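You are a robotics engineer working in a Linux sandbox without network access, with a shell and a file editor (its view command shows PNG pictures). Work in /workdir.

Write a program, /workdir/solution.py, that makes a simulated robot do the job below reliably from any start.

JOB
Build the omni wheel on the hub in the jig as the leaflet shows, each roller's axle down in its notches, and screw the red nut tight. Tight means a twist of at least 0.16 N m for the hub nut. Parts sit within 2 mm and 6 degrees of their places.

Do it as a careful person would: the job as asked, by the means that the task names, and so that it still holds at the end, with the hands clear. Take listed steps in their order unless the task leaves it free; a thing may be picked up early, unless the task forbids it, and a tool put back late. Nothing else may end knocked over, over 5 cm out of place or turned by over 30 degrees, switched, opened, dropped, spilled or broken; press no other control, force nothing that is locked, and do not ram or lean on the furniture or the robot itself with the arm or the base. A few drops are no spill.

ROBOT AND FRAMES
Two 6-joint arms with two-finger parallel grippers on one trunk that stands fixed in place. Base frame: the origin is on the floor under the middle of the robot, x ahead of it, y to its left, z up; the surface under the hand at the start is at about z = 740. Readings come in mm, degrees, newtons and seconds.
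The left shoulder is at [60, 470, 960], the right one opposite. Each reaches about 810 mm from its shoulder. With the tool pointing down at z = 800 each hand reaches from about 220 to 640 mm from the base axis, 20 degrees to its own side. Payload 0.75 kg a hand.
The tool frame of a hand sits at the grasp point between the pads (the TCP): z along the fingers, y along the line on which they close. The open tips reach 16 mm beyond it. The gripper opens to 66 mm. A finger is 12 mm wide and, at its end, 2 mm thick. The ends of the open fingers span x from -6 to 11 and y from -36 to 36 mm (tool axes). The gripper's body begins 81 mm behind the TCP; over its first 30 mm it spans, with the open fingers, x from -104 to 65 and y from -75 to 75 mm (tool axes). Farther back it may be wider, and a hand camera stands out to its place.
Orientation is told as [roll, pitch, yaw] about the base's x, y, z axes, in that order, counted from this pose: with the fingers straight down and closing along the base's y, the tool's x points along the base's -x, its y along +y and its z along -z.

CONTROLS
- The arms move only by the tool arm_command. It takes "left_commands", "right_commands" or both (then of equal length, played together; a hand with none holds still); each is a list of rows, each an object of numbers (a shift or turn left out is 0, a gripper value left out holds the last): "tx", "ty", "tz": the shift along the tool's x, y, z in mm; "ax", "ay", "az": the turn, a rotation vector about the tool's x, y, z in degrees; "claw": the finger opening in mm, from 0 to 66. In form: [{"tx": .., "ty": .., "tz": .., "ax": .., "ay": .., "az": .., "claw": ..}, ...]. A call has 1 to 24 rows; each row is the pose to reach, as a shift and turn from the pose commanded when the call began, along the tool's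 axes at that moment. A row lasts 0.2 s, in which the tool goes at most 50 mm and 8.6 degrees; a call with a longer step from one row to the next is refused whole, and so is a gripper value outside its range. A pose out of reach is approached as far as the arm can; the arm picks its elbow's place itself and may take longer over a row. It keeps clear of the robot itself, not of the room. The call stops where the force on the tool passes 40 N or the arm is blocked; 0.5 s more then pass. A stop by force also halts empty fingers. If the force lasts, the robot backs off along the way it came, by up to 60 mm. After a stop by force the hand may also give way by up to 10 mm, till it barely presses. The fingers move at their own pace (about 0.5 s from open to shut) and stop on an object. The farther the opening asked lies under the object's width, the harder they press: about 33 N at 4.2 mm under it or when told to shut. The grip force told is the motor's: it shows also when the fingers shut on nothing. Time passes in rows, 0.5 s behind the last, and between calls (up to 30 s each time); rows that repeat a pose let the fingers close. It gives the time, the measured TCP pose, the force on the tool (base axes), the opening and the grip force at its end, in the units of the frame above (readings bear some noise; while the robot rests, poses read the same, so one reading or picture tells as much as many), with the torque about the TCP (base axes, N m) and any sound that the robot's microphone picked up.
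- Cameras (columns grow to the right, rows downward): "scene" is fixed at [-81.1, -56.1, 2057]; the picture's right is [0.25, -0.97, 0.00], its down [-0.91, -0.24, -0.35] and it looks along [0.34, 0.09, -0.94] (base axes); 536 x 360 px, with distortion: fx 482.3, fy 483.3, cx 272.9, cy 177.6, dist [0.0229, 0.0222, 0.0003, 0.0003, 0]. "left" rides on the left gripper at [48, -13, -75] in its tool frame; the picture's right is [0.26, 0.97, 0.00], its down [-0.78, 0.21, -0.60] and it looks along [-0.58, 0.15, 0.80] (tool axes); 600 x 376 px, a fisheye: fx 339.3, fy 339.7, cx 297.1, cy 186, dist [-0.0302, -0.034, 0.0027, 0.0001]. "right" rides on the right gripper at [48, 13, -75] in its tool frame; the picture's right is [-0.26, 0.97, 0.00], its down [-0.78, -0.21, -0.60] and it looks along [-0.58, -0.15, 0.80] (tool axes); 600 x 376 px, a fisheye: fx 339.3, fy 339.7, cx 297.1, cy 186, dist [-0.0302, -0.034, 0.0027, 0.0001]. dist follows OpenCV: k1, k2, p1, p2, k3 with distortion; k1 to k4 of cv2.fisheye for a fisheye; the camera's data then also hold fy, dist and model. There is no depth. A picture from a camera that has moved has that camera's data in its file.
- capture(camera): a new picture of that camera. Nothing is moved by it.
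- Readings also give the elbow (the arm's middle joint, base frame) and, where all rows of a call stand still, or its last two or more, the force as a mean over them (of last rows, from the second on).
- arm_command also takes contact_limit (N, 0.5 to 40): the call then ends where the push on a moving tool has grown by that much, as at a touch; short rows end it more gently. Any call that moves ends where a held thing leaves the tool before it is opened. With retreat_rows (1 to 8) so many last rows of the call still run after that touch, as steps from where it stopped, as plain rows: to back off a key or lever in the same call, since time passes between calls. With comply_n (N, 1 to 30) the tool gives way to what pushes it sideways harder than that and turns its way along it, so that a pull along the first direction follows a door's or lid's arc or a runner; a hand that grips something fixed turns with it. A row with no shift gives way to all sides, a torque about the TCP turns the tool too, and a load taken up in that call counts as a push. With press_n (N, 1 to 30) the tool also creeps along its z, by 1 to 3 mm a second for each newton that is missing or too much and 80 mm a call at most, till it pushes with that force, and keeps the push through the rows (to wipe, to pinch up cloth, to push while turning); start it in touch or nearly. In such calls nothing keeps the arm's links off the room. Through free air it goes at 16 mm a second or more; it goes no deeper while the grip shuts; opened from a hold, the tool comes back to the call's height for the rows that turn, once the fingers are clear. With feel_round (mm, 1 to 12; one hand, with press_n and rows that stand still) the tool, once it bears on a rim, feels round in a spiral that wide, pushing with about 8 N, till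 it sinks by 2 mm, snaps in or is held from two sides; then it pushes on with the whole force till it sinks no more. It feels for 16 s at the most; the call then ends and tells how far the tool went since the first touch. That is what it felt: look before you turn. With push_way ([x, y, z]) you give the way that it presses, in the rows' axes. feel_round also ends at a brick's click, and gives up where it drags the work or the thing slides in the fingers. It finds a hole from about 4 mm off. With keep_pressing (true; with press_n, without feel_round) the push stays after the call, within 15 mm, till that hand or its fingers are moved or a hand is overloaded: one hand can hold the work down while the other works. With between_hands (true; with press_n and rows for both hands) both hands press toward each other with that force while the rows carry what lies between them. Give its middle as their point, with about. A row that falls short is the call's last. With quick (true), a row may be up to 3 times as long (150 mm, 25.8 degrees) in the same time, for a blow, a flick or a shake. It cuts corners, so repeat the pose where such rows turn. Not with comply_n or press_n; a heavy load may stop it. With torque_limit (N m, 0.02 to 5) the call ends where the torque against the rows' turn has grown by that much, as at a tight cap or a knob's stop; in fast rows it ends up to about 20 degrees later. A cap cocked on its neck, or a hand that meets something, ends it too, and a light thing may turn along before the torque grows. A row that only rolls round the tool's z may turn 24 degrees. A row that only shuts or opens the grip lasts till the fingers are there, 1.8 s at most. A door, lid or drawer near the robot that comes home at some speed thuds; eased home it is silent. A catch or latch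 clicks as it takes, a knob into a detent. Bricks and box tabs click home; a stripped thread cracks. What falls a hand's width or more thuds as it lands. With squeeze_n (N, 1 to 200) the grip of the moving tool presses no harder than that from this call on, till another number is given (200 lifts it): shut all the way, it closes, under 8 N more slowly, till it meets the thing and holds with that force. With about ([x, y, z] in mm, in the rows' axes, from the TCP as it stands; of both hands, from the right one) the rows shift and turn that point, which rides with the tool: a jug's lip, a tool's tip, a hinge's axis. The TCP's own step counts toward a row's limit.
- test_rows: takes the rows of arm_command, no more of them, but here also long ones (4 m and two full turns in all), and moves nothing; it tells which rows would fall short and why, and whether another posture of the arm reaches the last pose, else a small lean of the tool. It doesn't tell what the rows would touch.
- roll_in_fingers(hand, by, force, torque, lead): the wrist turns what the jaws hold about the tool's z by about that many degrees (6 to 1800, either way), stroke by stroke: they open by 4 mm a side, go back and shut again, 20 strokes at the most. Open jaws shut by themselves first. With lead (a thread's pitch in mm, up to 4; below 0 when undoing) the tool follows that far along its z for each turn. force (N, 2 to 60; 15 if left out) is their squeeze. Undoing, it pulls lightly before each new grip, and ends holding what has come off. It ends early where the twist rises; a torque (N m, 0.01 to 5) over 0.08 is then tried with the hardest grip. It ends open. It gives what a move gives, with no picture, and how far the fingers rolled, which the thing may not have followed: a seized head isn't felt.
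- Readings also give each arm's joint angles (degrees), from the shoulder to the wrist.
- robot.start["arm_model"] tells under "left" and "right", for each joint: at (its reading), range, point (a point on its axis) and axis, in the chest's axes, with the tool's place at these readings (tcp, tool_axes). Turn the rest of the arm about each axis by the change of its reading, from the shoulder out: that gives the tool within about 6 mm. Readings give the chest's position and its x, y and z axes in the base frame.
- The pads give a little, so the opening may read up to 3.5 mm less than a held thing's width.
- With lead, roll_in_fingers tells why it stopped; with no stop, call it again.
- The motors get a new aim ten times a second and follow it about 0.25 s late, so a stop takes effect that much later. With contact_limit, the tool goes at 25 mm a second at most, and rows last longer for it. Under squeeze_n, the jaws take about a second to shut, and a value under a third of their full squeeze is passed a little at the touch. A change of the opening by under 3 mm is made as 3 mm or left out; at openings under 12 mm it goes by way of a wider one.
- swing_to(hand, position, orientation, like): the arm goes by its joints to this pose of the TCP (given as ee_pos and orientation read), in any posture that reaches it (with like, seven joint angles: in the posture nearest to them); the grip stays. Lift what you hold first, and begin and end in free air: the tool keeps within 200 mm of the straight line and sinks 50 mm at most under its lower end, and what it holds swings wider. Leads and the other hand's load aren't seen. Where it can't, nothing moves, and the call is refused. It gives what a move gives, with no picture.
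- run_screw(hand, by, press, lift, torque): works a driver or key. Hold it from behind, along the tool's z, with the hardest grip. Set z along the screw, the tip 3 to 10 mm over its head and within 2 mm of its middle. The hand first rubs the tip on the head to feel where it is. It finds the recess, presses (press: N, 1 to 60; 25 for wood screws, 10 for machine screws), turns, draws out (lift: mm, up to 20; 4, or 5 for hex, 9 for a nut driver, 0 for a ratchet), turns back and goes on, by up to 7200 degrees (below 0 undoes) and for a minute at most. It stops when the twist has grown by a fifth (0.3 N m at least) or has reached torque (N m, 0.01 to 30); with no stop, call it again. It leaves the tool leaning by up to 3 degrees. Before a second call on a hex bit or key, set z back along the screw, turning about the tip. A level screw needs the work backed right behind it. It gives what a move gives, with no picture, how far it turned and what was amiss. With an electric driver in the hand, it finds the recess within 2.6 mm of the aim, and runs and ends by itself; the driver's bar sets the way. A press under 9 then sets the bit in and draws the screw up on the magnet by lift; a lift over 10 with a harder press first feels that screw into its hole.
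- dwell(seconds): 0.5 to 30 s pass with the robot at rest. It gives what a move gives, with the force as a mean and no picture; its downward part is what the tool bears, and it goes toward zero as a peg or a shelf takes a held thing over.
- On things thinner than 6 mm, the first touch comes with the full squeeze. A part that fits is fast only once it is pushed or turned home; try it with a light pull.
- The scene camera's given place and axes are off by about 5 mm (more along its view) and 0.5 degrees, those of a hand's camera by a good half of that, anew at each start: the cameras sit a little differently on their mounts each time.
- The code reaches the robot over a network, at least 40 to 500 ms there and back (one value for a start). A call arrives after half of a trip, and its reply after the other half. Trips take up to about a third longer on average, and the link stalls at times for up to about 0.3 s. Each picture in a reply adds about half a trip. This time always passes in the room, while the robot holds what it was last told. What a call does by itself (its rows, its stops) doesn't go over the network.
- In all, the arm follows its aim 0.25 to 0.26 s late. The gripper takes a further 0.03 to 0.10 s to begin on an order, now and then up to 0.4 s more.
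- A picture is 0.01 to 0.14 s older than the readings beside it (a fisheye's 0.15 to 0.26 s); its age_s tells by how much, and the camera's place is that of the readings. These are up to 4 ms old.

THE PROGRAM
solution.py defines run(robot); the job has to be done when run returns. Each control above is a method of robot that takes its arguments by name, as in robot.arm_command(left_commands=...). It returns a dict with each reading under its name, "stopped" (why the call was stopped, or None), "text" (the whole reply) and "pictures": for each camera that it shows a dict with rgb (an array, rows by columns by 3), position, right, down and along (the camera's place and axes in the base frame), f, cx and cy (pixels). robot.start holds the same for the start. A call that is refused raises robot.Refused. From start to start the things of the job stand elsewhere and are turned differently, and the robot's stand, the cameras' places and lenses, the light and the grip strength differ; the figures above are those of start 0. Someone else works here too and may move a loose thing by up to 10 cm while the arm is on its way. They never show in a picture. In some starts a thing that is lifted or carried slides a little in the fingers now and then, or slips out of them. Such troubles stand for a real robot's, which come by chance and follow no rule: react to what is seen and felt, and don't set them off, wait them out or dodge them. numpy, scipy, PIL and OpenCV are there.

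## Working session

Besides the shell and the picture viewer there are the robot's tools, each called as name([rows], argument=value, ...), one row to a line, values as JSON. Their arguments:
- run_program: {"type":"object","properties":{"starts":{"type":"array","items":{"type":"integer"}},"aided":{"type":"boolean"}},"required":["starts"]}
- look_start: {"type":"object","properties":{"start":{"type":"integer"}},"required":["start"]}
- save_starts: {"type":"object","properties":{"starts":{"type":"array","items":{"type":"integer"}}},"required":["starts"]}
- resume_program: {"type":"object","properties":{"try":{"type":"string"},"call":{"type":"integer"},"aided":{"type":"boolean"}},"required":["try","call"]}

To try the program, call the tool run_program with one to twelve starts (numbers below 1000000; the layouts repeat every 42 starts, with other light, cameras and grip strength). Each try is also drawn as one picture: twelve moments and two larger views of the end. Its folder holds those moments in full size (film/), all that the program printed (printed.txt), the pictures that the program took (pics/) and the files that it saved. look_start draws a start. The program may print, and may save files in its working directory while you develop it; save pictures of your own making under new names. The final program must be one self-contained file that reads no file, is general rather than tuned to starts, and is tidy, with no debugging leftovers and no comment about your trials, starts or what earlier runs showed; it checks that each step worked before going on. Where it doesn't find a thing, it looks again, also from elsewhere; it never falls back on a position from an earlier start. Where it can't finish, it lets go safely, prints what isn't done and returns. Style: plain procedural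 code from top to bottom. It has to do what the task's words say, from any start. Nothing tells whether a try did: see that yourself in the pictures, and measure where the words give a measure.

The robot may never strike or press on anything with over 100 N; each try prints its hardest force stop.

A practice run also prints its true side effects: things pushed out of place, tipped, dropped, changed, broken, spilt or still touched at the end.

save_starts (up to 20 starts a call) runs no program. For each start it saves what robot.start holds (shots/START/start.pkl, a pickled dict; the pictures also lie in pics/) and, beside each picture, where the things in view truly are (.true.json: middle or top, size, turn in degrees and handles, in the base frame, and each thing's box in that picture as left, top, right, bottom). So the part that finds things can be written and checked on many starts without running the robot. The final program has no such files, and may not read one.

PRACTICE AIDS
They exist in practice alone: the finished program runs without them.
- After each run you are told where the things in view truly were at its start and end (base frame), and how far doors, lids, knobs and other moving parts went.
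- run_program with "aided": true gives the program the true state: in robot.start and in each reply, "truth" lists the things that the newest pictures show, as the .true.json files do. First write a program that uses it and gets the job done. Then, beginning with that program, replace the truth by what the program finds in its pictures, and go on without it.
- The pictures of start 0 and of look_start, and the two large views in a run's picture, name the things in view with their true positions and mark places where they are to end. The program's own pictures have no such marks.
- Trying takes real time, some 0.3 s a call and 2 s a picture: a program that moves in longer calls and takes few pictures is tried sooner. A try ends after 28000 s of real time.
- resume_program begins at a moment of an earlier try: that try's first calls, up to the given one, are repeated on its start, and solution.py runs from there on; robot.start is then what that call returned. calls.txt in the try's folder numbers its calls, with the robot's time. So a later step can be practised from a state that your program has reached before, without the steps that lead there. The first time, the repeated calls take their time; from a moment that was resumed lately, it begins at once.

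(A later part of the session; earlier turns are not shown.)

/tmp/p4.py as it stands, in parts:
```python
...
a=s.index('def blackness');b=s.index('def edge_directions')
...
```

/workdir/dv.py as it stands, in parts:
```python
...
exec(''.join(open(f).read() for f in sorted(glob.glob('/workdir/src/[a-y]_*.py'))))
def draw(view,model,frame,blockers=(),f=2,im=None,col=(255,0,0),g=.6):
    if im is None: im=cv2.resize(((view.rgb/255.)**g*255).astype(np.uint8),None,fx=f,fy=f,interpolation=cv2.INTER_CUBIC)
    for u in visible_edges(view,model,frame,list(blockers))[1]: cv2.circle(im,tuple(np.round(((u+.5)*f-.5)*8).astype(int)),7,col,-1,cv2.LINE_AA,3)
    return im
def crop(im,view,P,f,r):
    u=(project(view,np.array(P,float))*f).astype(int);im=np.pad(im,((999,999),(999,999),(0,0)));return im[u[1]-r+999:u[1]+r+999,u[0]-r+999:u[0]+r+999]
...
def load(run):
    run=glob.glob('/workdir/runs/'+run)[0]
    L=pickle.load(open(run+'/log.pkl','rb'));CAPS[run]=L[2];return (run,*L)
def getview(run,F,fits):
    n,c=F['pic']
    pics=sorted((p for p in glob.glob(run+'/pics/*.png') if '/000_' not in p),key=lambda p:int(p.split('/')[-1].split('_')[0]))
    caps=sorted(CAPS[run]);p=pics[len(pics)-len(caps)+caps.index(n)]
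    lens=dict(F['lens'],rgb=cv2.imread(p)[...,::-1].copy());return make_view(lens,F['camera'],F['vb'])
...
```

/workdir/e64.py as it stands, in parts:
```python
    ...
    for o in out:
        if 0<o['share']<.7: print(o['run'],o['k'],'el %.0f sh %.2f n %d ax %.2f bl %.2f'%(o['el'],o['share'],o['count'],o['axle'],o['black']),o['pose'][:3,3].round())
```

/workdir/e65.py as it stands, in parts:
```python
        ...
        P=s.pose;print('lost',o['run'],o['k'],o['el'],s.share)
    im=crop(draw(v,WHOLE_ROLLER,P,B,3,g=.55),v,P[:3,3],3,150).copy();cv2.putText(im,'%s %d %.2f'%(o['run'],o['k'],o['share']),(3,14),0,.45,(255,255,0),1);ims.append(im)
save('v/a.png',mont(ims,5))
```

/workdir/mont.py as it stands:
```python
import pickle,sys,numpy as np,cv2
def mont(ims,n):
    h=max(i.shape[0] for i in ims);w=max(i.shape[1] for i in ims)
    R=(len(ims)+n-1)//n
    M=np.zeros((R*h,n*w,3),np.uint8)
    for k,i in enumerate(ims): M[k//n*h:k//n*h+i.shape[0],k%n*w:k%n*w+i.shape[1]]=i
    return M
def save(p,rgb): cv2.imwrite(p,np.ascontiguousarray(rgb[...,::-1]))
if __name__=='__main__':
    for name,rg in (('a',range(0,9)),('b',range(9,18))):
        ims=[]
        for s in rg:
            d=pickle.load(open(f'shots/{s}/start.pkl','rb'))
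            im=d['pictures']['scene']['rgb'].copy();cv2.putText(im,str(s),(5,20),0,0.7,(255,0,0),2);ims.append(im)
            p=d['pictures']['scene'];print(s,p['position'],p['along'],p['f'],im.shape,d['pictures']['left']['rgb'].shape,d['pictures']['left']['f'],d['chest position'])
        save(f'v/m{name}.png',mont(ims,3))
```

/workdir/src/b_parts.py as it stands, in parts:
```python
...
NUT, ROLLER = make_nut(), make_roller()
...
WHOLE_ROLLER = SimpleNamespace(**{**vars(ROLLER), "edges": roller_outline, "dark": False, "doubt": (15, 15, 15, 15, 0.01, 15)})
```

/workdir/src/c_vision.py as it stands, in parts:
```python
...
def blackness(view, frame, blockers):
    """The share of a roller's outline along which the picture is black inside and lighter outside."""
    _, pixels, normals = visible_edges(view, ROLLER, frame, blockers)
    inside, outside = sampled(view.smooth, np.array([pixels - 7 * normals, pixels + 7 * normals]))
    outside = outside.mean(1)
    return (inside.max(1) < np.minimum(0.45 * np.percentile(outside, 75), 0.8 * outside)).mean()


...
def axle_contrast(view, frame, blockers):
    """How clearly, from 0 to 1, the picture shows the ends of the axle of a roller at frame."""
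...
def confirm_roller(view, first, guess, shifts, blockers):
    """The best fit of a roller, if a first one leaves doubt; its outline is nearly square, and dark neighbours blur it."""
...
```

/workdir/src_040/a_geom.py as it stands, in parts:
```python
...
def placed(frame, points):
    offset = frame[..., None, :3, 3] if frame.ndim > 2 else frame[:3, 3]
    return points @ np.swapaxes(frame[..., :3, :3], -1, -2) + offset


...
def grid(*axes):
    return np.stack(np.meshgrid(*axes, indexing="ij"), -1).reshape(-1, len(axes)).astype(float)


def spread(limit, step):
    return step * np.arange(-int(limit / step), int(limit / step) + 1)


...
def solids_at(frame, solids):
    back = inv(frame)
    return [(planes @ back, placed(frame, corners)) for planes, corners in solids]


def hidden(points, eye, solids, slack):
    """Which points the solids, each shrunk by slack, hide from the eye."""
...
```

run_program(starts=[1017,93,51,135,177,219], aided=true)

```text
start 1017: the program ran to its end; ended at 262 s after 114 calls; force stops 0; side effects: none; picture: runs/046_start1017/film.png
truly, at the start (base frame, mm): notched plate middle [376.0, -243.0, 747.0], turned -118.0 degrees; star plate middle [549.0, -228.0, 748.0], turned 18.0 degrees; rubber roller middle [378.0, -89.0, 752.0], turned 143.0 degrees; rubber roller middle [636.0, 29.0, 752.0], turned -84.0 degrees; rubber roller middle [466.0, 68.0, 752.0], turned 88.0 degrees; rubber roller middle [422.0, 267.0, 752.0], turned 147.0 degrees; rubber roller middle [445.0, -128.0, 752.0], turned -3.0 degrees; rubber roller middle [621.0, 3.0, 752.0], turned 24.0 degrees; rubber roller middle [641.0, 266.0, 752.0], turned 129.0 degrees; rubber roller middle [335.0, 131.0, 752.0], turned 56.0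 degrees; hub nut middle [399.0, -5.0, 747.0], turned 151.0 degrees; wheel hub middle [490.0, -20.0, 782.0], turned -90.0 degrees; red lead middle [443.0, -465.0, 743.0]; red plug middle [536.0, -441.0, 746.0], turned -90.0 degrees; parts board middle [515.0, 144.0, 746.0], turned -91.0 degrees; red plug middle [536.0, -489.0, 746.0], turned -90.0 degrees
truly, at the end (base frame, mm): notched plate middle [490.0, -20.0, 779.0], turned -179.0 degrees; star plate middle [549.0, -228.0, 748.0], turned 18.0 degrees; rubber roller middle [378.0, -89.0, 752.0], turned 143.0 degrees; rubber roller middle [309.0, -38.0, 752.0], turned 133.0 degrees; rubber roller middle [466.0, 68.0, 752.0], turned 88.0 degrees; rubber roller middle [422.0, 267.0, 752.0], turned 147.0 degrees; rubber roller middle [445.0, -128.0, 752.0], turned -3.0 degrees; rubber roller middle [589.0, -85.0, 752.0], turned 137.0 degrees; rubber roller middle [641.0, 266.0, 752.0], turned 129.0 degrees; rubber roller middle [335.0, 131.0, 752.0], turned 56.0 degrees; hub nut middle [399.0, -5.0, 747.0], turned 151.0 degrees; wheel hub middle [490.0, -20.0, 782.0], turned -90.0 degrees; parts board middle [515.0, 144.0, 746.0], turned -91.0 degrees; leaflet middle [784.0, -29.0, 873.0], turned -95.0 degrees; red plug middle [536.0, -441.0, 746.0], turned -90.0 degrees; red lead middle [443.0, -465.0, 743.0]
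ck 1 call 22 t 60
ck 2 call 114 t 261

start 93: the program ran to its end; ended at 351 s after 199 calls; force stops 0; side effects: none; picture: runs/046_start93/film.png
truly, at the start (base frame, mm): notched plate middle [376.0, -243.0, 747.0], turned -118.0 degrees; star plate middle [549.0, -228.0, 748.0], turned 18.0 degrees; rubber roller middle [378.0, -89.0, 752.0], turned 143.0 degrees; rubber roller middle [636.0, 29.0, 752.0], turned -84.0 degrees; rubber roller middle [466.0, 68.0, 752.0], turned 88.0 degrees; rubber roller middle [422.0, 267.0, 752.0], turned 147.0 degrees; rubber roller middle [445.0, -128.0, 752.0], turned -3.0 degrees; rubber roller middle [621.0, 3.0, 752.0], turned 24.0 degrees; rubber roller middle [641.0, 266.0, 752.0], turned 129.0 degrees; rubber roller middle [335.0, 131.0, 752.0], turned 56.0 degrees; hub nut middle [399.0, -5.0, 747.0], turned 151.0 degrees; wheel hub middle [490.0, -20.0, 782.0], turned -90.0 degrees; parts board middle [515.0, 144.0, 746.0], turned -91.0 degrees; red lead middle [443.0, -465.0, 743.0]
truly, at the end (base frame, mm): notched plate middle [489.0, -21.0, 779.0], turned -180.0 degrees; star plate middle [549.0, -228.0, 748.0], turned 18.0 degrees; rubber roller middle [378.0, -89.0, 752.0], turned 143.0 degrees; rubber roller middle [338.0, 60.0, 752.0], turned -38.0 degrees; rubber roller middle [466.0, 68.0, 752.0], turned 88.0 degrees; rubber roller middle [422.0, 267.0, 752.0], turned 147.0 degrees; rubber roller middle [445.0, -128.0, 752.0], turned -3.0 degrees; rubber roller middle [324.0, -2.0, 752.0], turned 48.0 degrees; rubber roller middle [641.0, 266.0, 752.0], turned 129.0 degrees; rubber roller middle [350.0, 182.0, 752.0], turned -45.0 degrees; hub nut middle [399.0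, -5.0, 747.0], turned 151.0 degrees; wheel hub middle [490.0, -20.0, 782.0], turned -90.0 degrees; parts board middle [515.0, 144.0, 746.0], turned -91.0 degrees; leaflet middle [784.0, -29.0, 873.0], turned -95.0 degrees; red plug middle [536.0, -441.0, 746.0], turned -90.0 degrees; red lead middle [443.0, -465.0, 743.0]
ck 1 call 22 t 50
ck 2 call 199 t 350

start 51: the program ran to its end; ended at 295 s after 173 calls; force stops 0; side effects: none; picture: runs/046_start51/film.png
truly, at the start (base frame, mm): notched plate middle [376.0, -243.0, 747.0], turned -118.0 degrees; star plate middle [549.0, -228.0, 748.0], turned 18.0 degrees; rubber roller middle [378.0, -89.0, 752.0], turned 143.0 degrees; rubber roller middle [636.0, 29.0, 752.0], turned -84.0 degrees; rubber roller middle [466.0, 68.0, 752.0], turned 88.0 degrees; rubber roller middle [422.0, 267.0, 752.0], turned 147.0 degrees; rubber roller middle [445.0, -128.0, 752.0], turned -3.0 degrees; rubber roller middle [621.0, 3.0, 752.0], turned 24.0 degrees; rubber roller middle [641.0, 266.0, 752.0], turned 129.0 degrees; rubber roller middle [335.0, 131.0, 752.0], turned 56.0 degrees; hub nut middle [399.0, -5.0, 747.0], turned 151.0 degrees; wheel hub middle [490.0, -20.0, 782.0], turned -90.0 degrees; parts board middle [515.0, 144.0, 746.0], turned -91.0 degrees
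truly, at the end (base frame, mm): notched plate middle [490.0, -20.0, 779.0], turned 90.0 degrees; star plate middle [549.0, -228.0, 748.0], turned 18.0 degrees; rubber roller middle [378.0, -89.0, 752.0], turned 143.0 degrees; rubber roller middle [642.0, 22.0, 752.0], turned -83.0 degrees; rubber roller middle [466.0, 68.0, 752.0], turned 88.0 degrees; rubber roller middle [422.0, 267.0, 752.0], turned 147.0 degrees; rubber roller middle [445.0, -128.0, 752.0], turned -3.0 degrees; rubber roller middle [328.0, 4.0, 752.0], turned 50.0 degrees; rubber roller middle [641.0, 266.0, 752.0], turned 129.0 degrees; rubber roller middle [335.0, 131.0, 752.0], turned 56.0 degrees; hub nut middle [399.0, -5.0, 747.0], turned 151.0 degrees; wheel hub middle [490.0, -20.0, 782.0], turned -90.0 degrees; parts board middle [515.0, 144.0, 746.0], turned -91.0 degrees; leaflet middle [784.0, -29.0, 873.0], turned -95.0 degrees; red plug middle [536.0, -441.0, 746.0], turned -90.0 degrees; red lead middle [443.0, -465.0, 743.0]
ck 1 call 22 t 50
ck 2 call 173 t 294

start 135: the program ran to its end; ended at 324 s after 136 calls; force stops 0; side effects: none; picture: runs/046_start135/film.png
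truly, at the start (base frame, mm): notched plate middle [376.0, -243.0, 747.0], turned -118.0 degrees; star plate middle [549.0, -228.0, 748.0], turned 18.0 degrees; rubber roller middle [378.0, -89.0, 752.0], turned 143.0 degrees; rubber roller middle [636.0, 30.0, 752.0], turned -84.0 degrees; rubber roller middle [466.0, 68.0, 752.0], turned 88.0 degrees; rubber roller middle [422.0, 267.0, 752.0], turned 147.0 degrees; rubber roller middle [445.0, -128.0, 752.0], turned -3.0 degrees; rubber roller middle [621.0, 3.0, 752.0], turned 24.0 degrees; rubber roller middle [641.0, 267.0, 752.0], turned 129.0 degrees; rubber roller middle [335.0, 131.0, 752.0], turned 56.0 degrees; hub nut middle [399.0, -5.0, 747.0], turned 151.0 degrees; wheel hub middle [490.0, -20.0, 782.0], turned -90.0 degrees; parts board middle [515.0, 144.0, 746.0], turned -91.0 degrees; red lead middle [443.0, -465.0, 743.0]; red plug middle [537.0, -441.0, 746.0], turned -90.0 degrees
truly, at the end (base frame, mm): notched plate middle [490.0, -20.0, 779.0], turned -180.0 degrees; star plate middle [549.0, -228.0, 748.0], turned 18.0 degrees; rubber roller middle [378.0, -89.0, 752.0], turned 143.0 degrees; rubber roller middle [326.0, 5.0, 752.0], turned -35.0 degrees; rubber roller middle [466.0, 68.0, 752.0], turned 88.0 degrees; rubber roller middle [422.0, 267.0, 752.0], turned 147.0 degrees; rubber roller middle [445.0, -128.0, 752.0], turned -3.0 degrees; rubber roller middle [321.0, -111.0, 752.0], turned -77.0 degrees; rubber roller middle [641.0, 267.0, 752.0], turned 129.0 degrees; rubber roller middle [335.0, 131.0, 752.0], turned 56.0 degrees; hub nut middle [399.0, -5.0, 747.0], turned 151.0 degrees; wheel hub middle [490.0, -20.0, 782.0], turned -90.0 degrees; parts board middle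 [515.0, 144.0, 746.0], turned -91.0 degrees; leaflet middle [784.0, -29.0, 873.0], turned -95.0 degrees; red plug middle [537.0, -441.0, 746.0], turned -90.0 degrees; red lead middle [443.0, -465.0, 743.0]
ck 1 call 22 t 58
ck 2 call 136 t 323

start 177: the program ran to its end; ended at 283 s after 165 calls; force stops 0; side effects: none; picture: runs/046_start177/film.png
truly, at the start (base frame, mm): notched plate middle [376.0, -243.0, 747.0], turned -118.0 degrees; star plate middle [549.0, -228.0, 748.0], turned 18.0 degrees; rubber roller middle [378.0, -89.0, 752.0], turned 143.0 degrees; rubber roller middle [636.0, 29.0, 752.0], turned -84.0 degrees; rubber roller middle [466.0, 68.0, 752.0], turned 88.0 degrees; rubber roller middle [422.0, 267.0, 752.0], turned 147.0 degrees; rubber roller middle [445.0, -128.0, 752.0], turned -3.0 degrees; rubber roller middle [621.0, 3.0, 752.0], turned 24.0 degrees; rubber roller middle [641.0, 266.0, 752.0], turned 129.0 degrees; rubber roller middle [335.0, 131.0, 752.0], turned 56.0 degrees; hub nut middle [399.0, -5.0, 747.0], turned 151.0 degrees; wheel hub middle [490.0, -20.0, 782.0], turned -90.0 degrees; parts board middle [515.0, 144.0, 746.0], turned -91.0 degrees
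truly, at the end (base frame, mm): notched plate middle [490.0, -20.0, 779.0], turned -180.0 degrees; star plate middle [549.0, -228.0, 748.0], turned 18.0 degrees; rubber roller middle [378.0, -89.0, 752.0], turned 143.0 degrees; rubber roller middle [639.0, 24.0, 752.0], turned -78.0 degrees; rubber roller middle [466.0, 68.0, 752.0], turned 88.0 degrees; rubber roller middle [422.0, 267.0, 752.0], turned 147.0 degrees; rubber roller middle [445.0, -128.0, 752.0], turned -3.0 degrees; rubber roller middle [322.0, -2.0, 752.0], turned 8.0 degrees; rubber roller middle [641.0, 266.0, 752.0], turned 129.0 degrees; rubber roller middle [335.0, 131.0, 752.0], turned 56.0 degrees; hub nut middle [399.0, -5.0, 747.0], turned 151.0 degrees; wheel hub middle [490.0, -20.0, 782.0], turned -90.0 degrees; parts board middle [515.0, 144.0, 746.0], turned -91.0 degrees; leaflet middle [784.0, -29.0, 873.0], turned -95.0 degrees; red plug middle [536.0, -441.0, 746.0], turned -90.0 degrees; red lead middle [443.0, -465.0, 743.0]
ck 1 call 22 t 49
ck 2 call 165 t 283

start 219: the program ran to its end; ended at 186 s after 116 calls; force stops 0; side effects: none; picture: runs/046_start219/film.png
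truly, at the start (base frame, mm): notched plate middle [376.0, -243.0, 747.0], turned -118.0 degrees; star plate middle [549.0, -228.0, 748.0], turned 18.0 degrees; rubber roller middle [378.0, -89.0, 752.0], turned 143.0 degrees; rubber roller middle [636.0, 30.0, 752.0], turned -84.0 degrees; rubber roller middle [466.0, 68.0, 752.0], turned 88.0 degrees; rubber roller middle [422.0, 267.0, 752.0], turned 147.0 degrees; rubber roller middle [445.0, -128.0, 752.0], turned -3.0 degrees; rubber roller middle [621.0, 3.0, 752.0], turned 24.0 degrees; rubber roller middle [641.0, 267.0, 752.0], turned 129.0 degrees; rubber roller middle [335.0, 131.0, 752.0], turned 56.0 degrees; hub nut middle [399.0, -5.0, 747.0], turned 151.0 degrees; wheel hub middle [490.0, -20.0, 782.0], turned -90.0 degrees; parts board middle [515.0, 144.0, 746.0], turned -91.0 degrees; red lead middle [443.0, -465.0, 743.0]
truly, at the end (base frame, mm): notched plate middle [490.0, -20.0, 779.0], turned -180.0 degrees; star plate middle [549.0, -228.0, 748.0], turned 18.0 degrees; rubber roller middle [378.0, -89.0, 752.0], turned 143.0 degrees; rubber roller middle [346.0, 46.0, 752.0], turned -89.0 degrees; rubber roller middle [466.0, 68.0, 752.0], turned 88.0 degrees; rubber roller middle [422.0, 267.0, 752.0], turned 147.0 degrees; rubber roller middle [445.0, -128.0, 752.0], turned -3.0 degrees; rubber roller middle [331.0, -18.0, 752.0], turned -37.0 degrees; rubber roller middle [641.0, 267.0, 752.0], turned 129.0 degrees; rubber roller middle [335.0, 131.0, 752.0], turned 56.0 degrees; hub nut middle [399.0, -5.0, 747.0], turned 151.0 degrees; wheel hub middle [490.0, -20.0, 782.0], turned -90.0 degrees; parts board middle [515.0, 144.0, 746.0], turned -91.0 degrees; leaflet middle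 [784.0, -29.0, 873.0], turned -95.0 degrees; red plug middle [537.0, -441.0, 746.0], turned -90.0 degrees; red lead middle [443.0, -465.0, 743.0]
ck 1 call 22 t 50
ck 2 call 116 t 186
```

```bash
cd /workdir; for r in runs/046_*; do echo $r; grep "take \|examine\|put_down\|!!\|-> False" $r/log.txt | cut -c1-90 | awk '{$2="";printf "%s |", $0}' | sed 's/roller//g; s/examine/ex/g; s/752\.//g; s/  */ /g'; echo; done; cat > e66.py <<'EOF'
from dv import *
for p in sorted(glob.glob('runs/'+sys.argv[1]+'/log.pkl')):
    fits,moves,truth=pickle.load(open(p,'rb'));last={}
    for i,(n,k,kw,r) in enumerate(moves):
        if k!='arm_command': continue
        h='left' if 'left_commands' in kw else 'right';c=kw[h+'_commands'][-1].get('claw')
        if c: last[h]=c
        if c==0 and kw.get('squeeze_n')==12:
            o=last[h];kind={42:'across',36:'across',30:'across',46.5:'aslant',40.5:'aslant',34.5:'aslant',42.5:'ends',36.5:'ends',30.5:'ends',49.5:'axle',43.5:'axle',37.5:'axle'}.get(o)
            if kind and kind!='across': print(p[5:-8],n,kind,o,r[h+'_gripper_width'],moves[min(i+1,len(moves)-1)][3][h+'_gripper_width'])
EOF
python3 e66.py '04[56]*'
```

```text
runs/046_start1017
22 ex [638. 20. ] 50 |25 take [639. 23. ] plan(left 22.8 w24 None) |37 !! arm_command None [] |41 put_down left <[316. -48. ] y144.0 t0.0> |51 take [624. -3. ] plan(left 17.1 w28 None) |63 !! arm_command stopped in row 5 (left hand): the held thing left the tool; t |64 move_straight left [ 0. 0. 25.] -> False |64 -> False |64 ex [627. -2. ] 50 |66 take [625. -1. ] plan(right 15.4 w24 None) |71 -> False |71 ex [625. -1. ] 50 |73 -> False |73 ex notched plate[ 372. -256. 740.] 80 |79 take notched plate[ 377. -250. 740.] plan(right 1.2 w34 <[491.2 -27.1 771.8] y |
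runs/046_start135
22 ex [640. 22. ] 50 |25 take [627. -5. ] plan(right 20.9 w28 None) |30 -> False |30 ex [627. -5. ] 50 |32 take [625. -11. ] plan(right 11.6 w31 None) |36 -> False |36 take [629. -14. ] plan(right 11.0 w24 None) |39 -> False |39 take [641. 22. ] plan(left 15.8 w28 None) |55 put_down left <[330. 0. ] y144.0 t0.0> |65 take [633. -9. ] plan(right 18.0 w24 None) |80 !! arm_command None [] |84 put_down right <[ 322. -120. ] y96.0 t0.0> |94 ex notched plate[ 372. -250. 740.] 80 |100 take notched plate[ 381. -249. 740.] plan(right 1.3 w34 <[494.2 -27.6 771.8] y |
runs/046_start177
22 ex [638. 32. ] 50 |25 take [640. 32. ] plan(left 23.9 w24 None) |36 !! arm_command stopped in row 1 (left hand): the held thing left the tool; t |39 -> False |39 ex [644. 32. ] 50 |41 take [626. 5. ] plan(right 23.2 w28 None) |58 put_down right <[330. 0. ] y0.0 t0.0> |68 ex notched plate[ 376. -244. 740.] 80 |74 take notched plate[ 379. -241. 740.] plan(right 1.2 w34 <[493.4 -18.9 771.8] y |107 -> False |107 put_down right None |117 ex notched plate[ 481. -354. 740.] 80 |123 take notched plate[ 486. -355. 740.] plan(right 0.8 w34 <[493.4 -18.9 771.8] y |
runs/046_start219
22 ex [632. 30. ] 50 |25 take [633. 31. ] plan(left 20.3 w28 None) |37 put_down left <[342. 48. ] y96.0 t0.0> |47 take [619. 4. ] plan(left 17.3 w28 None) |61 put_down left <[326. -16. ] y144.0 t0.0> |70 ex notched plate[ 366. -246. 740.] 80 |79 take notched plate[ 374. -242. 740.] plan(right 1.2 w34 <[486.8 -20.7 771.8] y |
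runs/046_start51
22 ex [636. 24. ] 50 |25 ex [622. -4. ] 50 |27 take [612. 5. ] plan(left 15.6 w28 None) |31 -> False |31 take [623. -2. ] plan(left 19.7 w28 None) |33 -> False |33 ex [623. -2. ] 50 |35 take [623. -2. ] plan(left 23.4 w28 None) |47 -> False |47 ex [626. -2. ] 50 |49 take [622. -4. ] plan(right 19.1 w28 None) |58 -> False |58 ex [623. -17. ] 50 |60 -> False |60 take [623. -0. ] plan(right 19.8 w24 None) |62 -> False |62 take [626. -12. ] plan(right 18.9 w28 None) |76 put_down right <[330. 0. ] y48.0 t0.0> |85 ex notched plate[ 372. -248. 740.] 80 |91 take notched plate[ 377. -248. 740.] plan(right 1.2 w34 <[491.1 -26.1 771.8] y |121 -> False |121 put_down right None |132 ex notched plate[ 480. -356. 740.] 80 |138 take notched plate[ 483. -354. 740.] plan(right 0.8 w34 <[491.1 -26.1 771.8] y |
runs/046_start93
22 ex [642. 32. ] 50 |25 take [628. 7. ] plan(left 20.6 w28 None) |27 -> False |27 take [626. 14. ] plan(left 22.1 w28 None) |30 -> False |30 ex [626. 14. ] 50 |33 take [643. 33. ] plan(left 26.4 w24 None) |46 -> False |46 ex [645. 32. ] 50 |48 take [628. 7. ] plan(right 22.5 w31 None) |53 -> False |53 ex [628. 7. ] 50 |55 take [627. -3. ] plan(right 11.8 w24 None) |68 put_down right <[330. 0. ] y48.0 t0.0> |79 take [642. 33. ] plan(left 13.0 w28 None) |95 put_down left <[340. 66. ] y144.0 t0.0> |105 ex notched plate[ 376. -246. 740.] 80 |114 take notched plate[ 382. -239. 740.] plan(right 1.2 w34 <[495.1 -17.6 771.8] y |145 -> False |145 put_down right None |155 ex notched plate[ 486. -350. 740.] 80 |161 take notched plate[ 484. -347. 740.] plan(right 0.8 w34 <[495.1 -17.6 771.8] y |
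045_start1010 119 axle 49.5 32.1 32.1
045_start1010 258 axle 49.5 27.6 2.0
045_start1017 41 axle 49.5 0.0 49.2
045_start1017 148 axle 49.5 32.0 32.0
045_start1017 249 axle 49.5 28.8 28.8
045_start1017 467 aslant 46.5 25.4 25.4
045_start1017 621 axle 49.5 0.0 49.2
045_start2017 338 axle 49.5 28.6 28.6
045_start92 392 aslant 46.5 28.8 28.8
045_start93 57 aslant 46.5 28.4 28.4
045_start93 205 axle 49.5 32.3 32.3
046_start1017 39 ends 42.5 21.6 21.6
046_start1017 62 aslant 46.5 25.0 0.0
046_start135 53 aslant 40.5 28.9 28.9
046_start135 82 ends 42.5 21.3 21.3
046_start177 36 ends 42.5 0.0 0.0
046_start177 56 aslant 46.5 28.8 28.8
046_start219 35 aslant 34.5 28.3 28.3
046_start219 59 aslant 46.5 28.7 28.7
046_start51 74 aslant 46.5 28.6 28.6
046_start93 44 ends 42.5 28.6 42.6
046_start93 66 ends 42.5 21.3 21.3
046_start93 93 aslant 46.5 28.7 28.7
```

```bash
cd /workdir && cat > e67.py <<'EOF'
from dv import *
ims=[]
for spec in sys.argv[1:]:
  r,ks=spec.split(':');run,f,m,t=load(r)
  for k in map(int,ks.split(',')):
    Fs=[F for F in f if F['pic'][0]==k and F['model']=='roller']
    if not Fs: print(r,k,'none');continue
    v=getview(run,Fs[0],f);B=Fs[0]['blockers'];G=Fs[0]['guess']
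    shifts=grid(spread(20,2),spread(20,2),spread(16,8))
    first=SimpleNamespace(pose=Fs[0]['pose'],share=Fs[0]['share'],count=Fs[0]['count'])
    s=confirm_roller(v,first,G,shifts,B)
    d=v.camera[:3,3]-G[:3,3]
    print(r,k,'el %.0f'%np.degrees(np.arcsin(d[2]/norm(d))),'first %.2f'%first.share,'best %.2f'%max(F['share'] for F in Fs),'conf %.2f n%d'%(s.share,s.count),(s.pose-G)[:3,3].round(),'ax %.2f bl %.2f'%(axle_contrast(v,s.pose,B),blackness(v,s.pose,B)))
    im=draw(v,ROLLER,G,B,3,g=.55,col=(0,255,0));draw(v,WHOLE_ROLLER,s.pose,B,3,im)
    im=crop(im,v,G[:3,3],3,150).copy();cv2.putText(im,'%s %d %.2f'%(r,k,s.share),(3,14),0,.45,(255,255,0),1);ims.append(im)
save('v/a.png',mont(ims,5))
EOF
python3 e67.py 046_start1017:71 046_start135:30,36,39 046_start51:25,27,31,33,62 046_start93:27,30,53; for s in 177:100:108 51:112:122; do IFS=: read a b c <<< $s; awk -v b=$b -v c=$c '$1>=b-14 && $1<=c' runs/046_start$a/log.txt | cut -c1-170; done
```

```text
046_start1017 71 el 26 first 0.45 best 0.54 conf 0.00 n0 [-2. 29.  9.] ax 0.04 bl 0.05
046_start135 30 el 17 first 0.52 best 0.53 conf 0.53 n23 [ -3. -21.  10.] ax 0.66 bl 0.87
046_start135 36 el 22 first 0.48 best 0.69 conf 0.61 n27 [4. 0. 1.] ax 1.00 bl 0.65
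046_start135 39 el 65 first 0.37 best 0.94 conf 0.94 n64 [ 4.  5. -1.] ax 1.00 bl 0.66
046_start51 25 el 36 first 0.98 best 1.00 conf 0.98 n46 [-13. -26.  -1.] ax 0.86 bl 0.91
046_start51 27 el 37 first 1.00 best 1.00 conf 0.54 n31 [-8.  8.  5.] ax 0.98 bl 0.94
046_start51 31 el 26 first 1.00 best 1.00 conf 1.00 n32 [ 0. -0.  1.] ax 1.00 bl 0.81
046_start51 33 el 24 first 0.45 best 1.00 conf 0.00 n0 [-16.  19.  10.] ax 0.19 bl 0.59
046_start51 62 el 29 first 0.44 best 0.64 conf 0.61 n25 [  3. -12.   2.] ax 1.00 bl 0.77
046_start93 27 el 22 first 0.45 best 0.80 conf 0.71 n20 [-1.  7. -0.] ax 0.97 bl 0.88
046_start93 30 el 66 first 0.46 best 1.00 conf 0.90 n35 [ 3. -6.  1.] ax 1.00 bl 0.97
046_start93 53 el 19 first 0.57 best 0.61 conf 0.50 n21 [ -9. -16.   7.] ax 0.94 bl 0.60
  86   194  move_straight right [ 0.  0. 25.] -> True
  87   194  fit notched plate #87 545 0.90 d [0.1 0.1 0.3] own [ 0.2 -0.1  0.3] rot [-0.1  0.1 -0.1]
  87   194 -> True
  87   194 seat_plate notched plate[ 384. -239.  764.] plan(right 1.2 w34 <[493.4 -18.9 771.8] y0.4 t0.1>)
  88   199  travel right <[492.9 -19.2 849.7] y-139.3 t15.0> err [-3.4  0.9 -1.9] [-0.2  0.1  0.7] j [46. 63. 38.  2. 64.  6.] True
  89   199  fit notched plate #89 532 0.88 d [-0. -0. -0.] own [-0. -0. -0.] rot [-0.  0.  0.]
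  90   200   nudge [ 1.6 -0.6 -3.5] got [-1.2 -1.3 -6.1] F 0.0 off 
  91   201   nudge [ 1.9 -0.3 -3.5] got [ 1.5 -0.6 -3. ] F 1.3 off 
  92   202   nudge [ 1.2  0.3 -3.5] got [ 1.4  0.2 -4.6] F 0.4 off 
  93   203   nudge [ 0.7  0.5 -3.5] got [ 0.5  0.3 -2.9] F 1.1 off 
  94   203   nudge [ 0.4  0.3 -3.5] got [ 0.8  0.7 -3.9] F 1.6 off 
  95   204   nudge [-0.1 -0.1 -1. ] got [0.4 0.1 0.1] F 1.8 off 
  96   205   nudge [-0.3 -0.1 -1.1] got [1.  1.1 0.3] F 1.9 off 
  97   206   nudge [-0.4 -0.2 -1.4] got [ 0.  -0.1 -0.3] F 2.1 off 
  98   207   nudge [-0.3 -0.1 -1.1] got [ 0.   0.  -0.2] F 2.3 off 
  99   208   nudge [-0.3 -0.1 -0.9] got [-0.6 -0.4 -2.7] F 2.7 off 
  99   208  glide right [493.4 -18.9 771.8] [-0. -0. -1.] 31.5 -> 29.7
 100   208   nudge [-0.  -0.  -3.5] got [ 0.7  0.5 -0.6] F 4.8 off 
 101   209   nudge [-0.  -0.  -3.5] got [ 0.4  0.4 -0.7] F 7.8 off 
 102   210   nudge [-0.  -0.  -3.5] got [ 0.1  0.1 -0.2] F 9.2 off 
 103   211   nudge [-0.  -0.  -3.5] got [ 0.5  0.6 -0.7] F 9.5 off 
 104   212   nudge [-0.  -0.  -3.5] got [ 0.8  0.4 -0.5] F 14.1 off 
 105   213   nudge [-0.  -0.  -3.5] got [ 0.6  0.6 -0.3] F 17.5 off 
 106   214   nudge [ 0.  0. 18.] got [-2.2 -2.2 -0.6] F 0.7 off 
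 106   214  glide right [493.4 -18.9 771.8] [-0. -0. -1.] 0.5 -> 26.1
 107   215  move_straight right [ 0.   0.  28.9] -> True
 107   215 -> False
 107   215 put_down right None
 108   220  travel right <[ 479.7 -354.4  780.9] y-119.7 t15.1> err [ 0.5  0.7 -0.5] [-0.1 -0.1  0.1] j [  9.  40.  97.  24.  37. -68.] True
  98   208   nudge [ 1.1  1.7 -5.8] got [ 1.1  1.6 -5.8] F 5.3 off 
  99   209   nudge [ 0.5  0.9 -2.8] got [ 1.4  0.7 -2.5] F 4.9 off 
  99   209  glide right [ 382.2 -248.5  747.4] [-0.   0.2 -1. ] 8 -> 8.3
 100   210   nudge [-0.2  0.8 -2.9] got [ 0.8  0.9 -2.1] F 4.9 off 
 101   210   nudge [-0.5  0.7 -2.9] got [-0.8  0.2 -3.3] F 5.1 off 
 102   211   nudge [-0.3  0.7 -2.4] got [ 0.2  0.6 -1.5] F 6.9 off 
 103   212   nudge [-0.3  0.3 -0.9] got [ 0.1  0.6 -0.4] F 6.5 off 
 103   212  glide right [ 382.2 -248.5  747.4] [-0.   0.2 -1. ] 0.3 -> 0.7
 104   214  set_claw right 0 -> None
 105   216  move_straight right [ 0.  0. 25.] -> True
 106   216  fit notched plate #106 535 0.88 d [-0.1  0.5  1.2] own [0.4 0.3 1.2] rot [-0.  -0.   0.3]
 106   216 -> True
 106   216 seat_plate notched plate[ 386. -248.  764.] plan(right 1.2 w34 <[491.1 -26.1 771.8] y-0.2 t0.0>)
 107   220  travel right <[491.1 -26.2 847.9] y-140.5 t14.8> err [-0.8 -0.3 -1.9] [0.  0.3 0.2] j [45. 63. 37.  2. 64.  6.] True
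 108   220  fit notched plate #108 547 0.90 d [-0.1 -0.  -0. ] own [-0.1 -0.  -0. ] rot [-0.  0.  0.]
 109   222   nudge [ 0.1  0.4 -3.5] got [-0.8  0.1 -3. ] F 2.6 off 
 110   222   nudge [ 0.6  0.4 -3.5] got [-0.2 -0.2 -4.7] F 2.1 off 
 111   223   nudge [ 0.8  0.5 -3.5] got [ 0.3  0.5 -4.1] F 2.2 off 
 112   224   nudge [ 0.6  0.2 -3.5] got [ 0.2  0.1 -3. ] F 1.3 off 
 113   225   nudge [ 0.5  0.2 -3.5] got [ 0.7  0.8 -1.9] F 1.8 off 
 114   226   nudge [ 0.  -0.3 -3.5] got [ 1.1  0.8 -1.2] F 3.1 off 
 115   227   nudge [-0.6 -0.7 -3. ] got [-0.3 -0.1 -3.8] F 2.9 off 
 115   227  glide right [491.1 -26.1 771.8] [-0. -0. -1.] 31.5 -> 30.7
 116   227   nudge [-0.  -0.  -3.5] got [ 0.   0.1 -2. ] F 4.5 off 
 117   228   nudge [-0.  -0.  -3.5] got [ 0.   0.3 -0.4] F 7.4 off 
 118   229   nudge [-0.  -0.  -3.5] got [ 0.7  0.  -1.1] F 13.1 off 
 119   230   nudge [-0.  -0.  -3.5] got [ 0.2  0.2 -0.1] F 15.1 off 
 120   231   nudge [ 0.   0.  10.4] got [-1.  -0.9 -0.3] F 1.9 off 
 120   231  glide right [491.1 -26.1 771.8] [-0. -0. -1.] 0.5 -> 26.8
 121   232  move_straight right [ 0.   0.  28.2] -> True
 121   232 -> False
 121   232 put_down right None
 122   238  travel right <[ 480.  -356.   779.2] y149.8 t14.8> err [1.6 2.2 1.6] [ 0.2 -0.   0.1] j [ 19.  40.  95. -13.  37.  60.] True
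```

View /workdir/v/a.png

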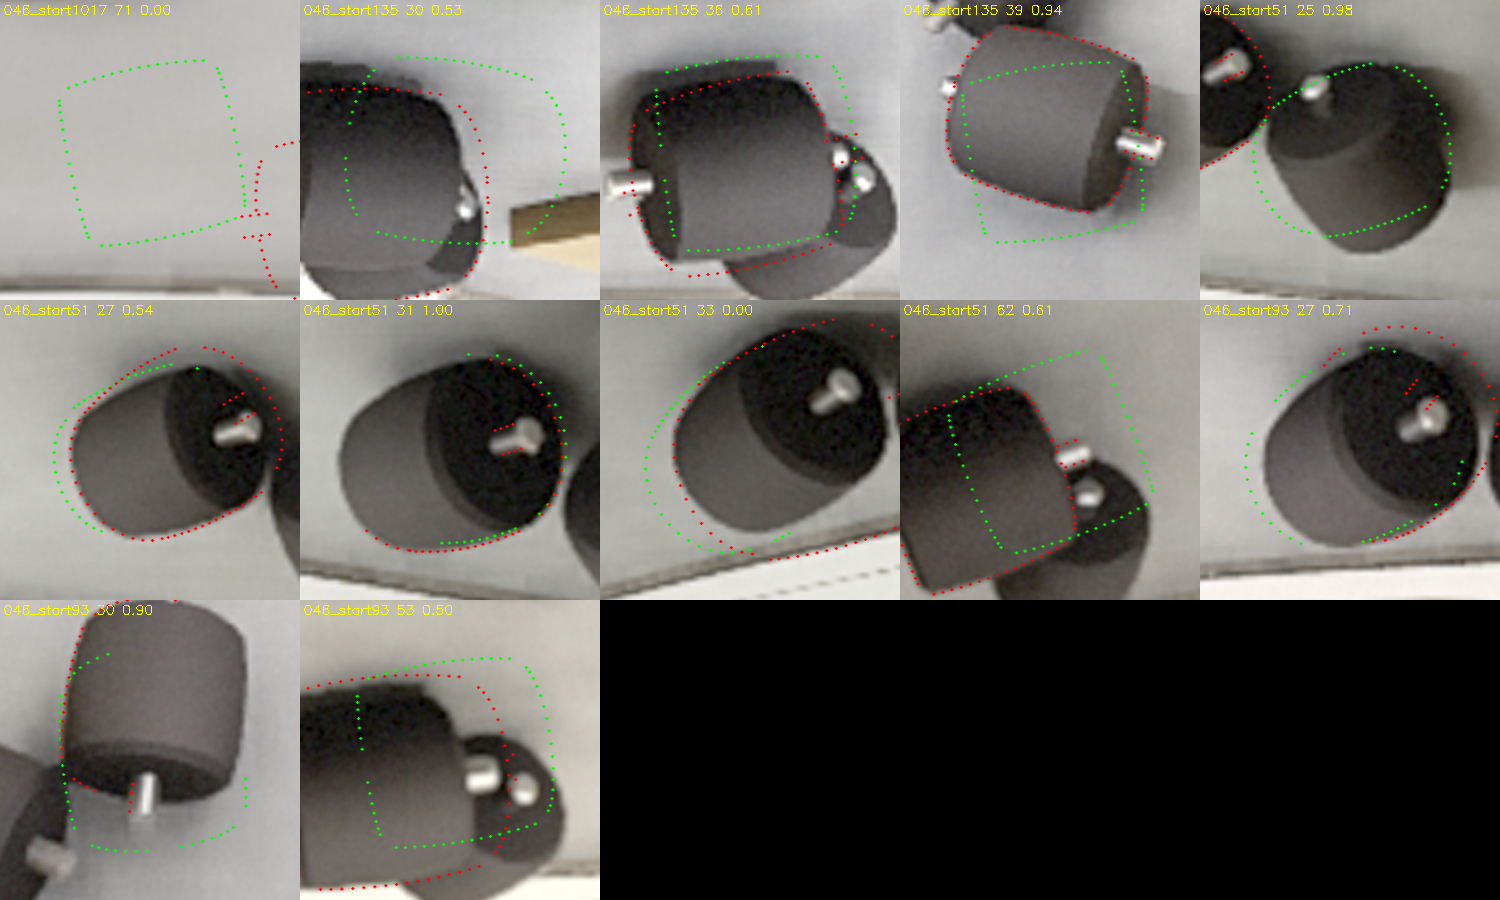

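```bash
cd /workdir && python3 - <<'EOF'
from dv import *
for r,k in(('046_start93',27),('046_start93',30),('046_start51',31)):
    run,f,m,t=load(r)
    Fs=[F for F in f if F['pic'][0]==k];F=Fs[0];v=getview(run,F,f)
    eye=v.camera[:3,3];pts=placed(F['guess'],ROLLER.edges(placed(inv(F['guess']),eye))[0])
    print(r,k,eye,F['guess'][:3,3],len(pts),[int(hidden(pts,eye,[b],-1.2).sum()) for b in v.blockers],[int(hidden(pts,eye,[b],-.4).sum()) for b in F['blockers']],hidden(pts,eye,solids_at(F['guess'],ROLLER.solids),.5).sum())
    for p,_ in F['blockers']:
        c=np.linalg.lstsq(p[:,:3],-p[:,3],rcond=None)[0];print('   ',len(p),c)
EOF
awk '$1>=22 && $1<=27' runs/046_start93/log.txt | cut -c1-150
```

```text
046_start93 27 [532.09  87.46 803.02] [627.8    6.92 752.  ] 64 [0, 0, 0, 0] [0, 29] 0
    8 [627.82   6.9  752.  ]
    50 [627.82   6.9  752.  ]
046_start93 30 [580.35  44.27 875.18] [626.44  13.62 752.  ] 64 [0, 0, 0, 0] [0, 22] 2
    8 [627.82   6.9  752.  ]
    50 [627.82   6.9  752.  ]
046_start51 31 [527.04  69.26 810.9 ] [623.06   0.05 752.  ] 64 [0, 0, 0, 0] [0, 36] 0
    8 [623.11  -1.66 752.  ]
    50 [623.11  -1.66 752.  ]
  22    50 === checkpoint 1
  22    50 fetch_from_behind_hub
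  22    50  examine roller[642.  32. 752.] 50
  24    58   travel left <[614.3  59.1 804.5] y153.1 t35.0> err [-1.9 -0.8 -2.2] [ 0.4  0.1 -0. ] j [-35.  71.  37. -11.  39.   1.] True
  25    58   fit roller #25 48 0.96 d [-14.2 -25.1  -1.1] own [-23.2 -17.1  -1.1] rot [0.  0.  0.3]
  25    58   fit roller #25 27 0.53 d [-10.8  17.2  13.5] own [-2.9 20.1 13.5] rot [ 0.  -0.  -4.4]
  25    58   fit roller #25 21 0.62 d [ 11.8   4.4 -15.5] own [ 11.8   8.3 -13.8] rot [-0.7  0.9 -6.8]
  25    58   fit roller #25 0 0.00 d [-1. -1.  0.] own [-1.4 -0.4  0. ] rot [-0.  0.  0.]
  25    58   fit roller #25 26 1.00 d [-1.3 -3.  -0. ] own [-2.7 -2.  -0. ] rot [ 0.1 -0.  -5. ]
  25    58   fit roller #25 36 0.69 d [-4.  -0.  -0.1] own [-3.5  2.  -0.1] rot [ 0.9 -0.   1.2]
  25    58   fit roller #25 0 0.00 d [-4. -1.  0.] own [-0.3  4.1 -0. ] rot [-0.  0.  0.]
  25    58   fit roller #25 0 0.00 d [-5. -1.  0.] own [ 0.7  5.  -0. ] rot [-0. -0.  0.]
  25    58   fit roller #25 15 0.37 d [-5.3  1.   0.7] own [4.1 3.4 0.7] rot [ 0.1 -0.  -2.9]
  25    58   fit roller #25 0 0.00 d [-1. -1.  0.] own [-1.4 -0.4  0. ] rot [-0.  0.  0.]
  25    58   fit roller #25 26 1.00 d [-1.3 -3.  -0. ] own [-2.7 -2.  -0. ] rot [ 0.1 -0.  -5. ]
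  25    58   fit roller #25 36 0.69 d [-4.  -0.  -0.1] own [-3.5  2.  -0.1] rot [ 0.9 -0.   1.2]
  25    58   fit roller #25 0 0.00 d [-4. -1.  0.] own [-0.3  4.1 -0. ] rot [-0.  0.  0.]
  25    58   fit roller #25 0 0.00 d [-5. -1.  0.] own [ 0.7  5.  -0. ] rot [-0. -0.  0.]
  25    58   fit roller #25 15 0.37 d [-5.3  1.   0.7] own [4.1 3.4 0.7] rot [ 0.1 -0.  -2.9]
  25    58  -> True
  25    58  take roller[628.   7. 752.] plan(left 20.6 w28 None)
  26    66   travel left <[603.   29.7 788.2] y127.3 t46.7> err [ 0.6  0.8 -1.2] [ 0.2  0.3 -0. ] j [-38.  70.  48. -17.  17.  26.] True
  27    66   fit roller #27 13 0.45 d [ 5.8  5.1 -5.2] own [-6.9 -2.3 -5.8] rot [ 1.3  0.  13.6]
  27    66   fit roller #27 42 0.55 d [-16.5  18.    9.4] own [  0.3 -25.9   3.6] rot [-0.2  0.  -4.5]
  27    66   fit roller #27 24 0.80 d [ 1.3 -4.3 -1. ] own [ 3.5  2.8 -0.8] rot [ 0.2 -0.4  1.9]
  27    66   fit roller #27 20 0.71 d [ 2.2 -5.3 -0.4] own [ 1.6  5.5 -0.5] rot [-1.4  0.3 -0.2]
  27    66   fit roller #27 26 0.47 d [ 3.2 -8.3 -2.5] own [ 4.2  7.9 -2.4] rot [-0.1  0.  -3.7]
  27    66   fit roller #27 9 0.69 d [-1.1 -4.6  1.7] own [ 0.5 -4.6  1.9] rot [-0.1 -0.  17.4]
  27    66   fit roller #27 18 0.43 d [ 0.  -5.2  2. ] own [ 1.8 -4.7  2.4] rot [-0.3 -0.   3.6]
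  27    66   fit roller #27 19 0.46 d [ 5.7 -6.2  0.1] own [7.6 3.6 0.5] rot [-2.2  0.  -2.3]
  27    66   fit roller #27 24 0.80 d [ 1.3 -4.3 -1. ] own [ 3.5  2.8 -0.8] rot [ 0.2 -0.4  1.9]
  27    66   fit roller #27 20 0.71 d [ 2.2 -5.3 -0.4] own [ 1.6  5.5 -0.5] rot [-1.4  0.3 -0.2]
  27    66   fit roller #27 26 0.47 d [ 3.2 -8.3 -2.5] own [ 4.2  7.9 -2.4] rot [-0.1  0.  -3.7]
  27    66   fit roller #27 9 0.69 d [-1.1 -4.6  1.7] own [ 0.5 -4.6  1.9] rot [-0.1 -0.  17.4]
  27    66   fit roller #27 18 0.43 d [ 0.  -5.2  2. ] own [ 1.8 -4.7  2.4] rot [-0.3 -0.   3.6]
  27    66   fit roller #27 19 0.46 d [ 5.7 -6.2  0.1] own [7.6 3.6 0.5] rot [-2.2  0.  -2.3]
  27    66  -> False
  27    66  take roller[626.  14. 752.] plan(left 22.1 w28 None)
```

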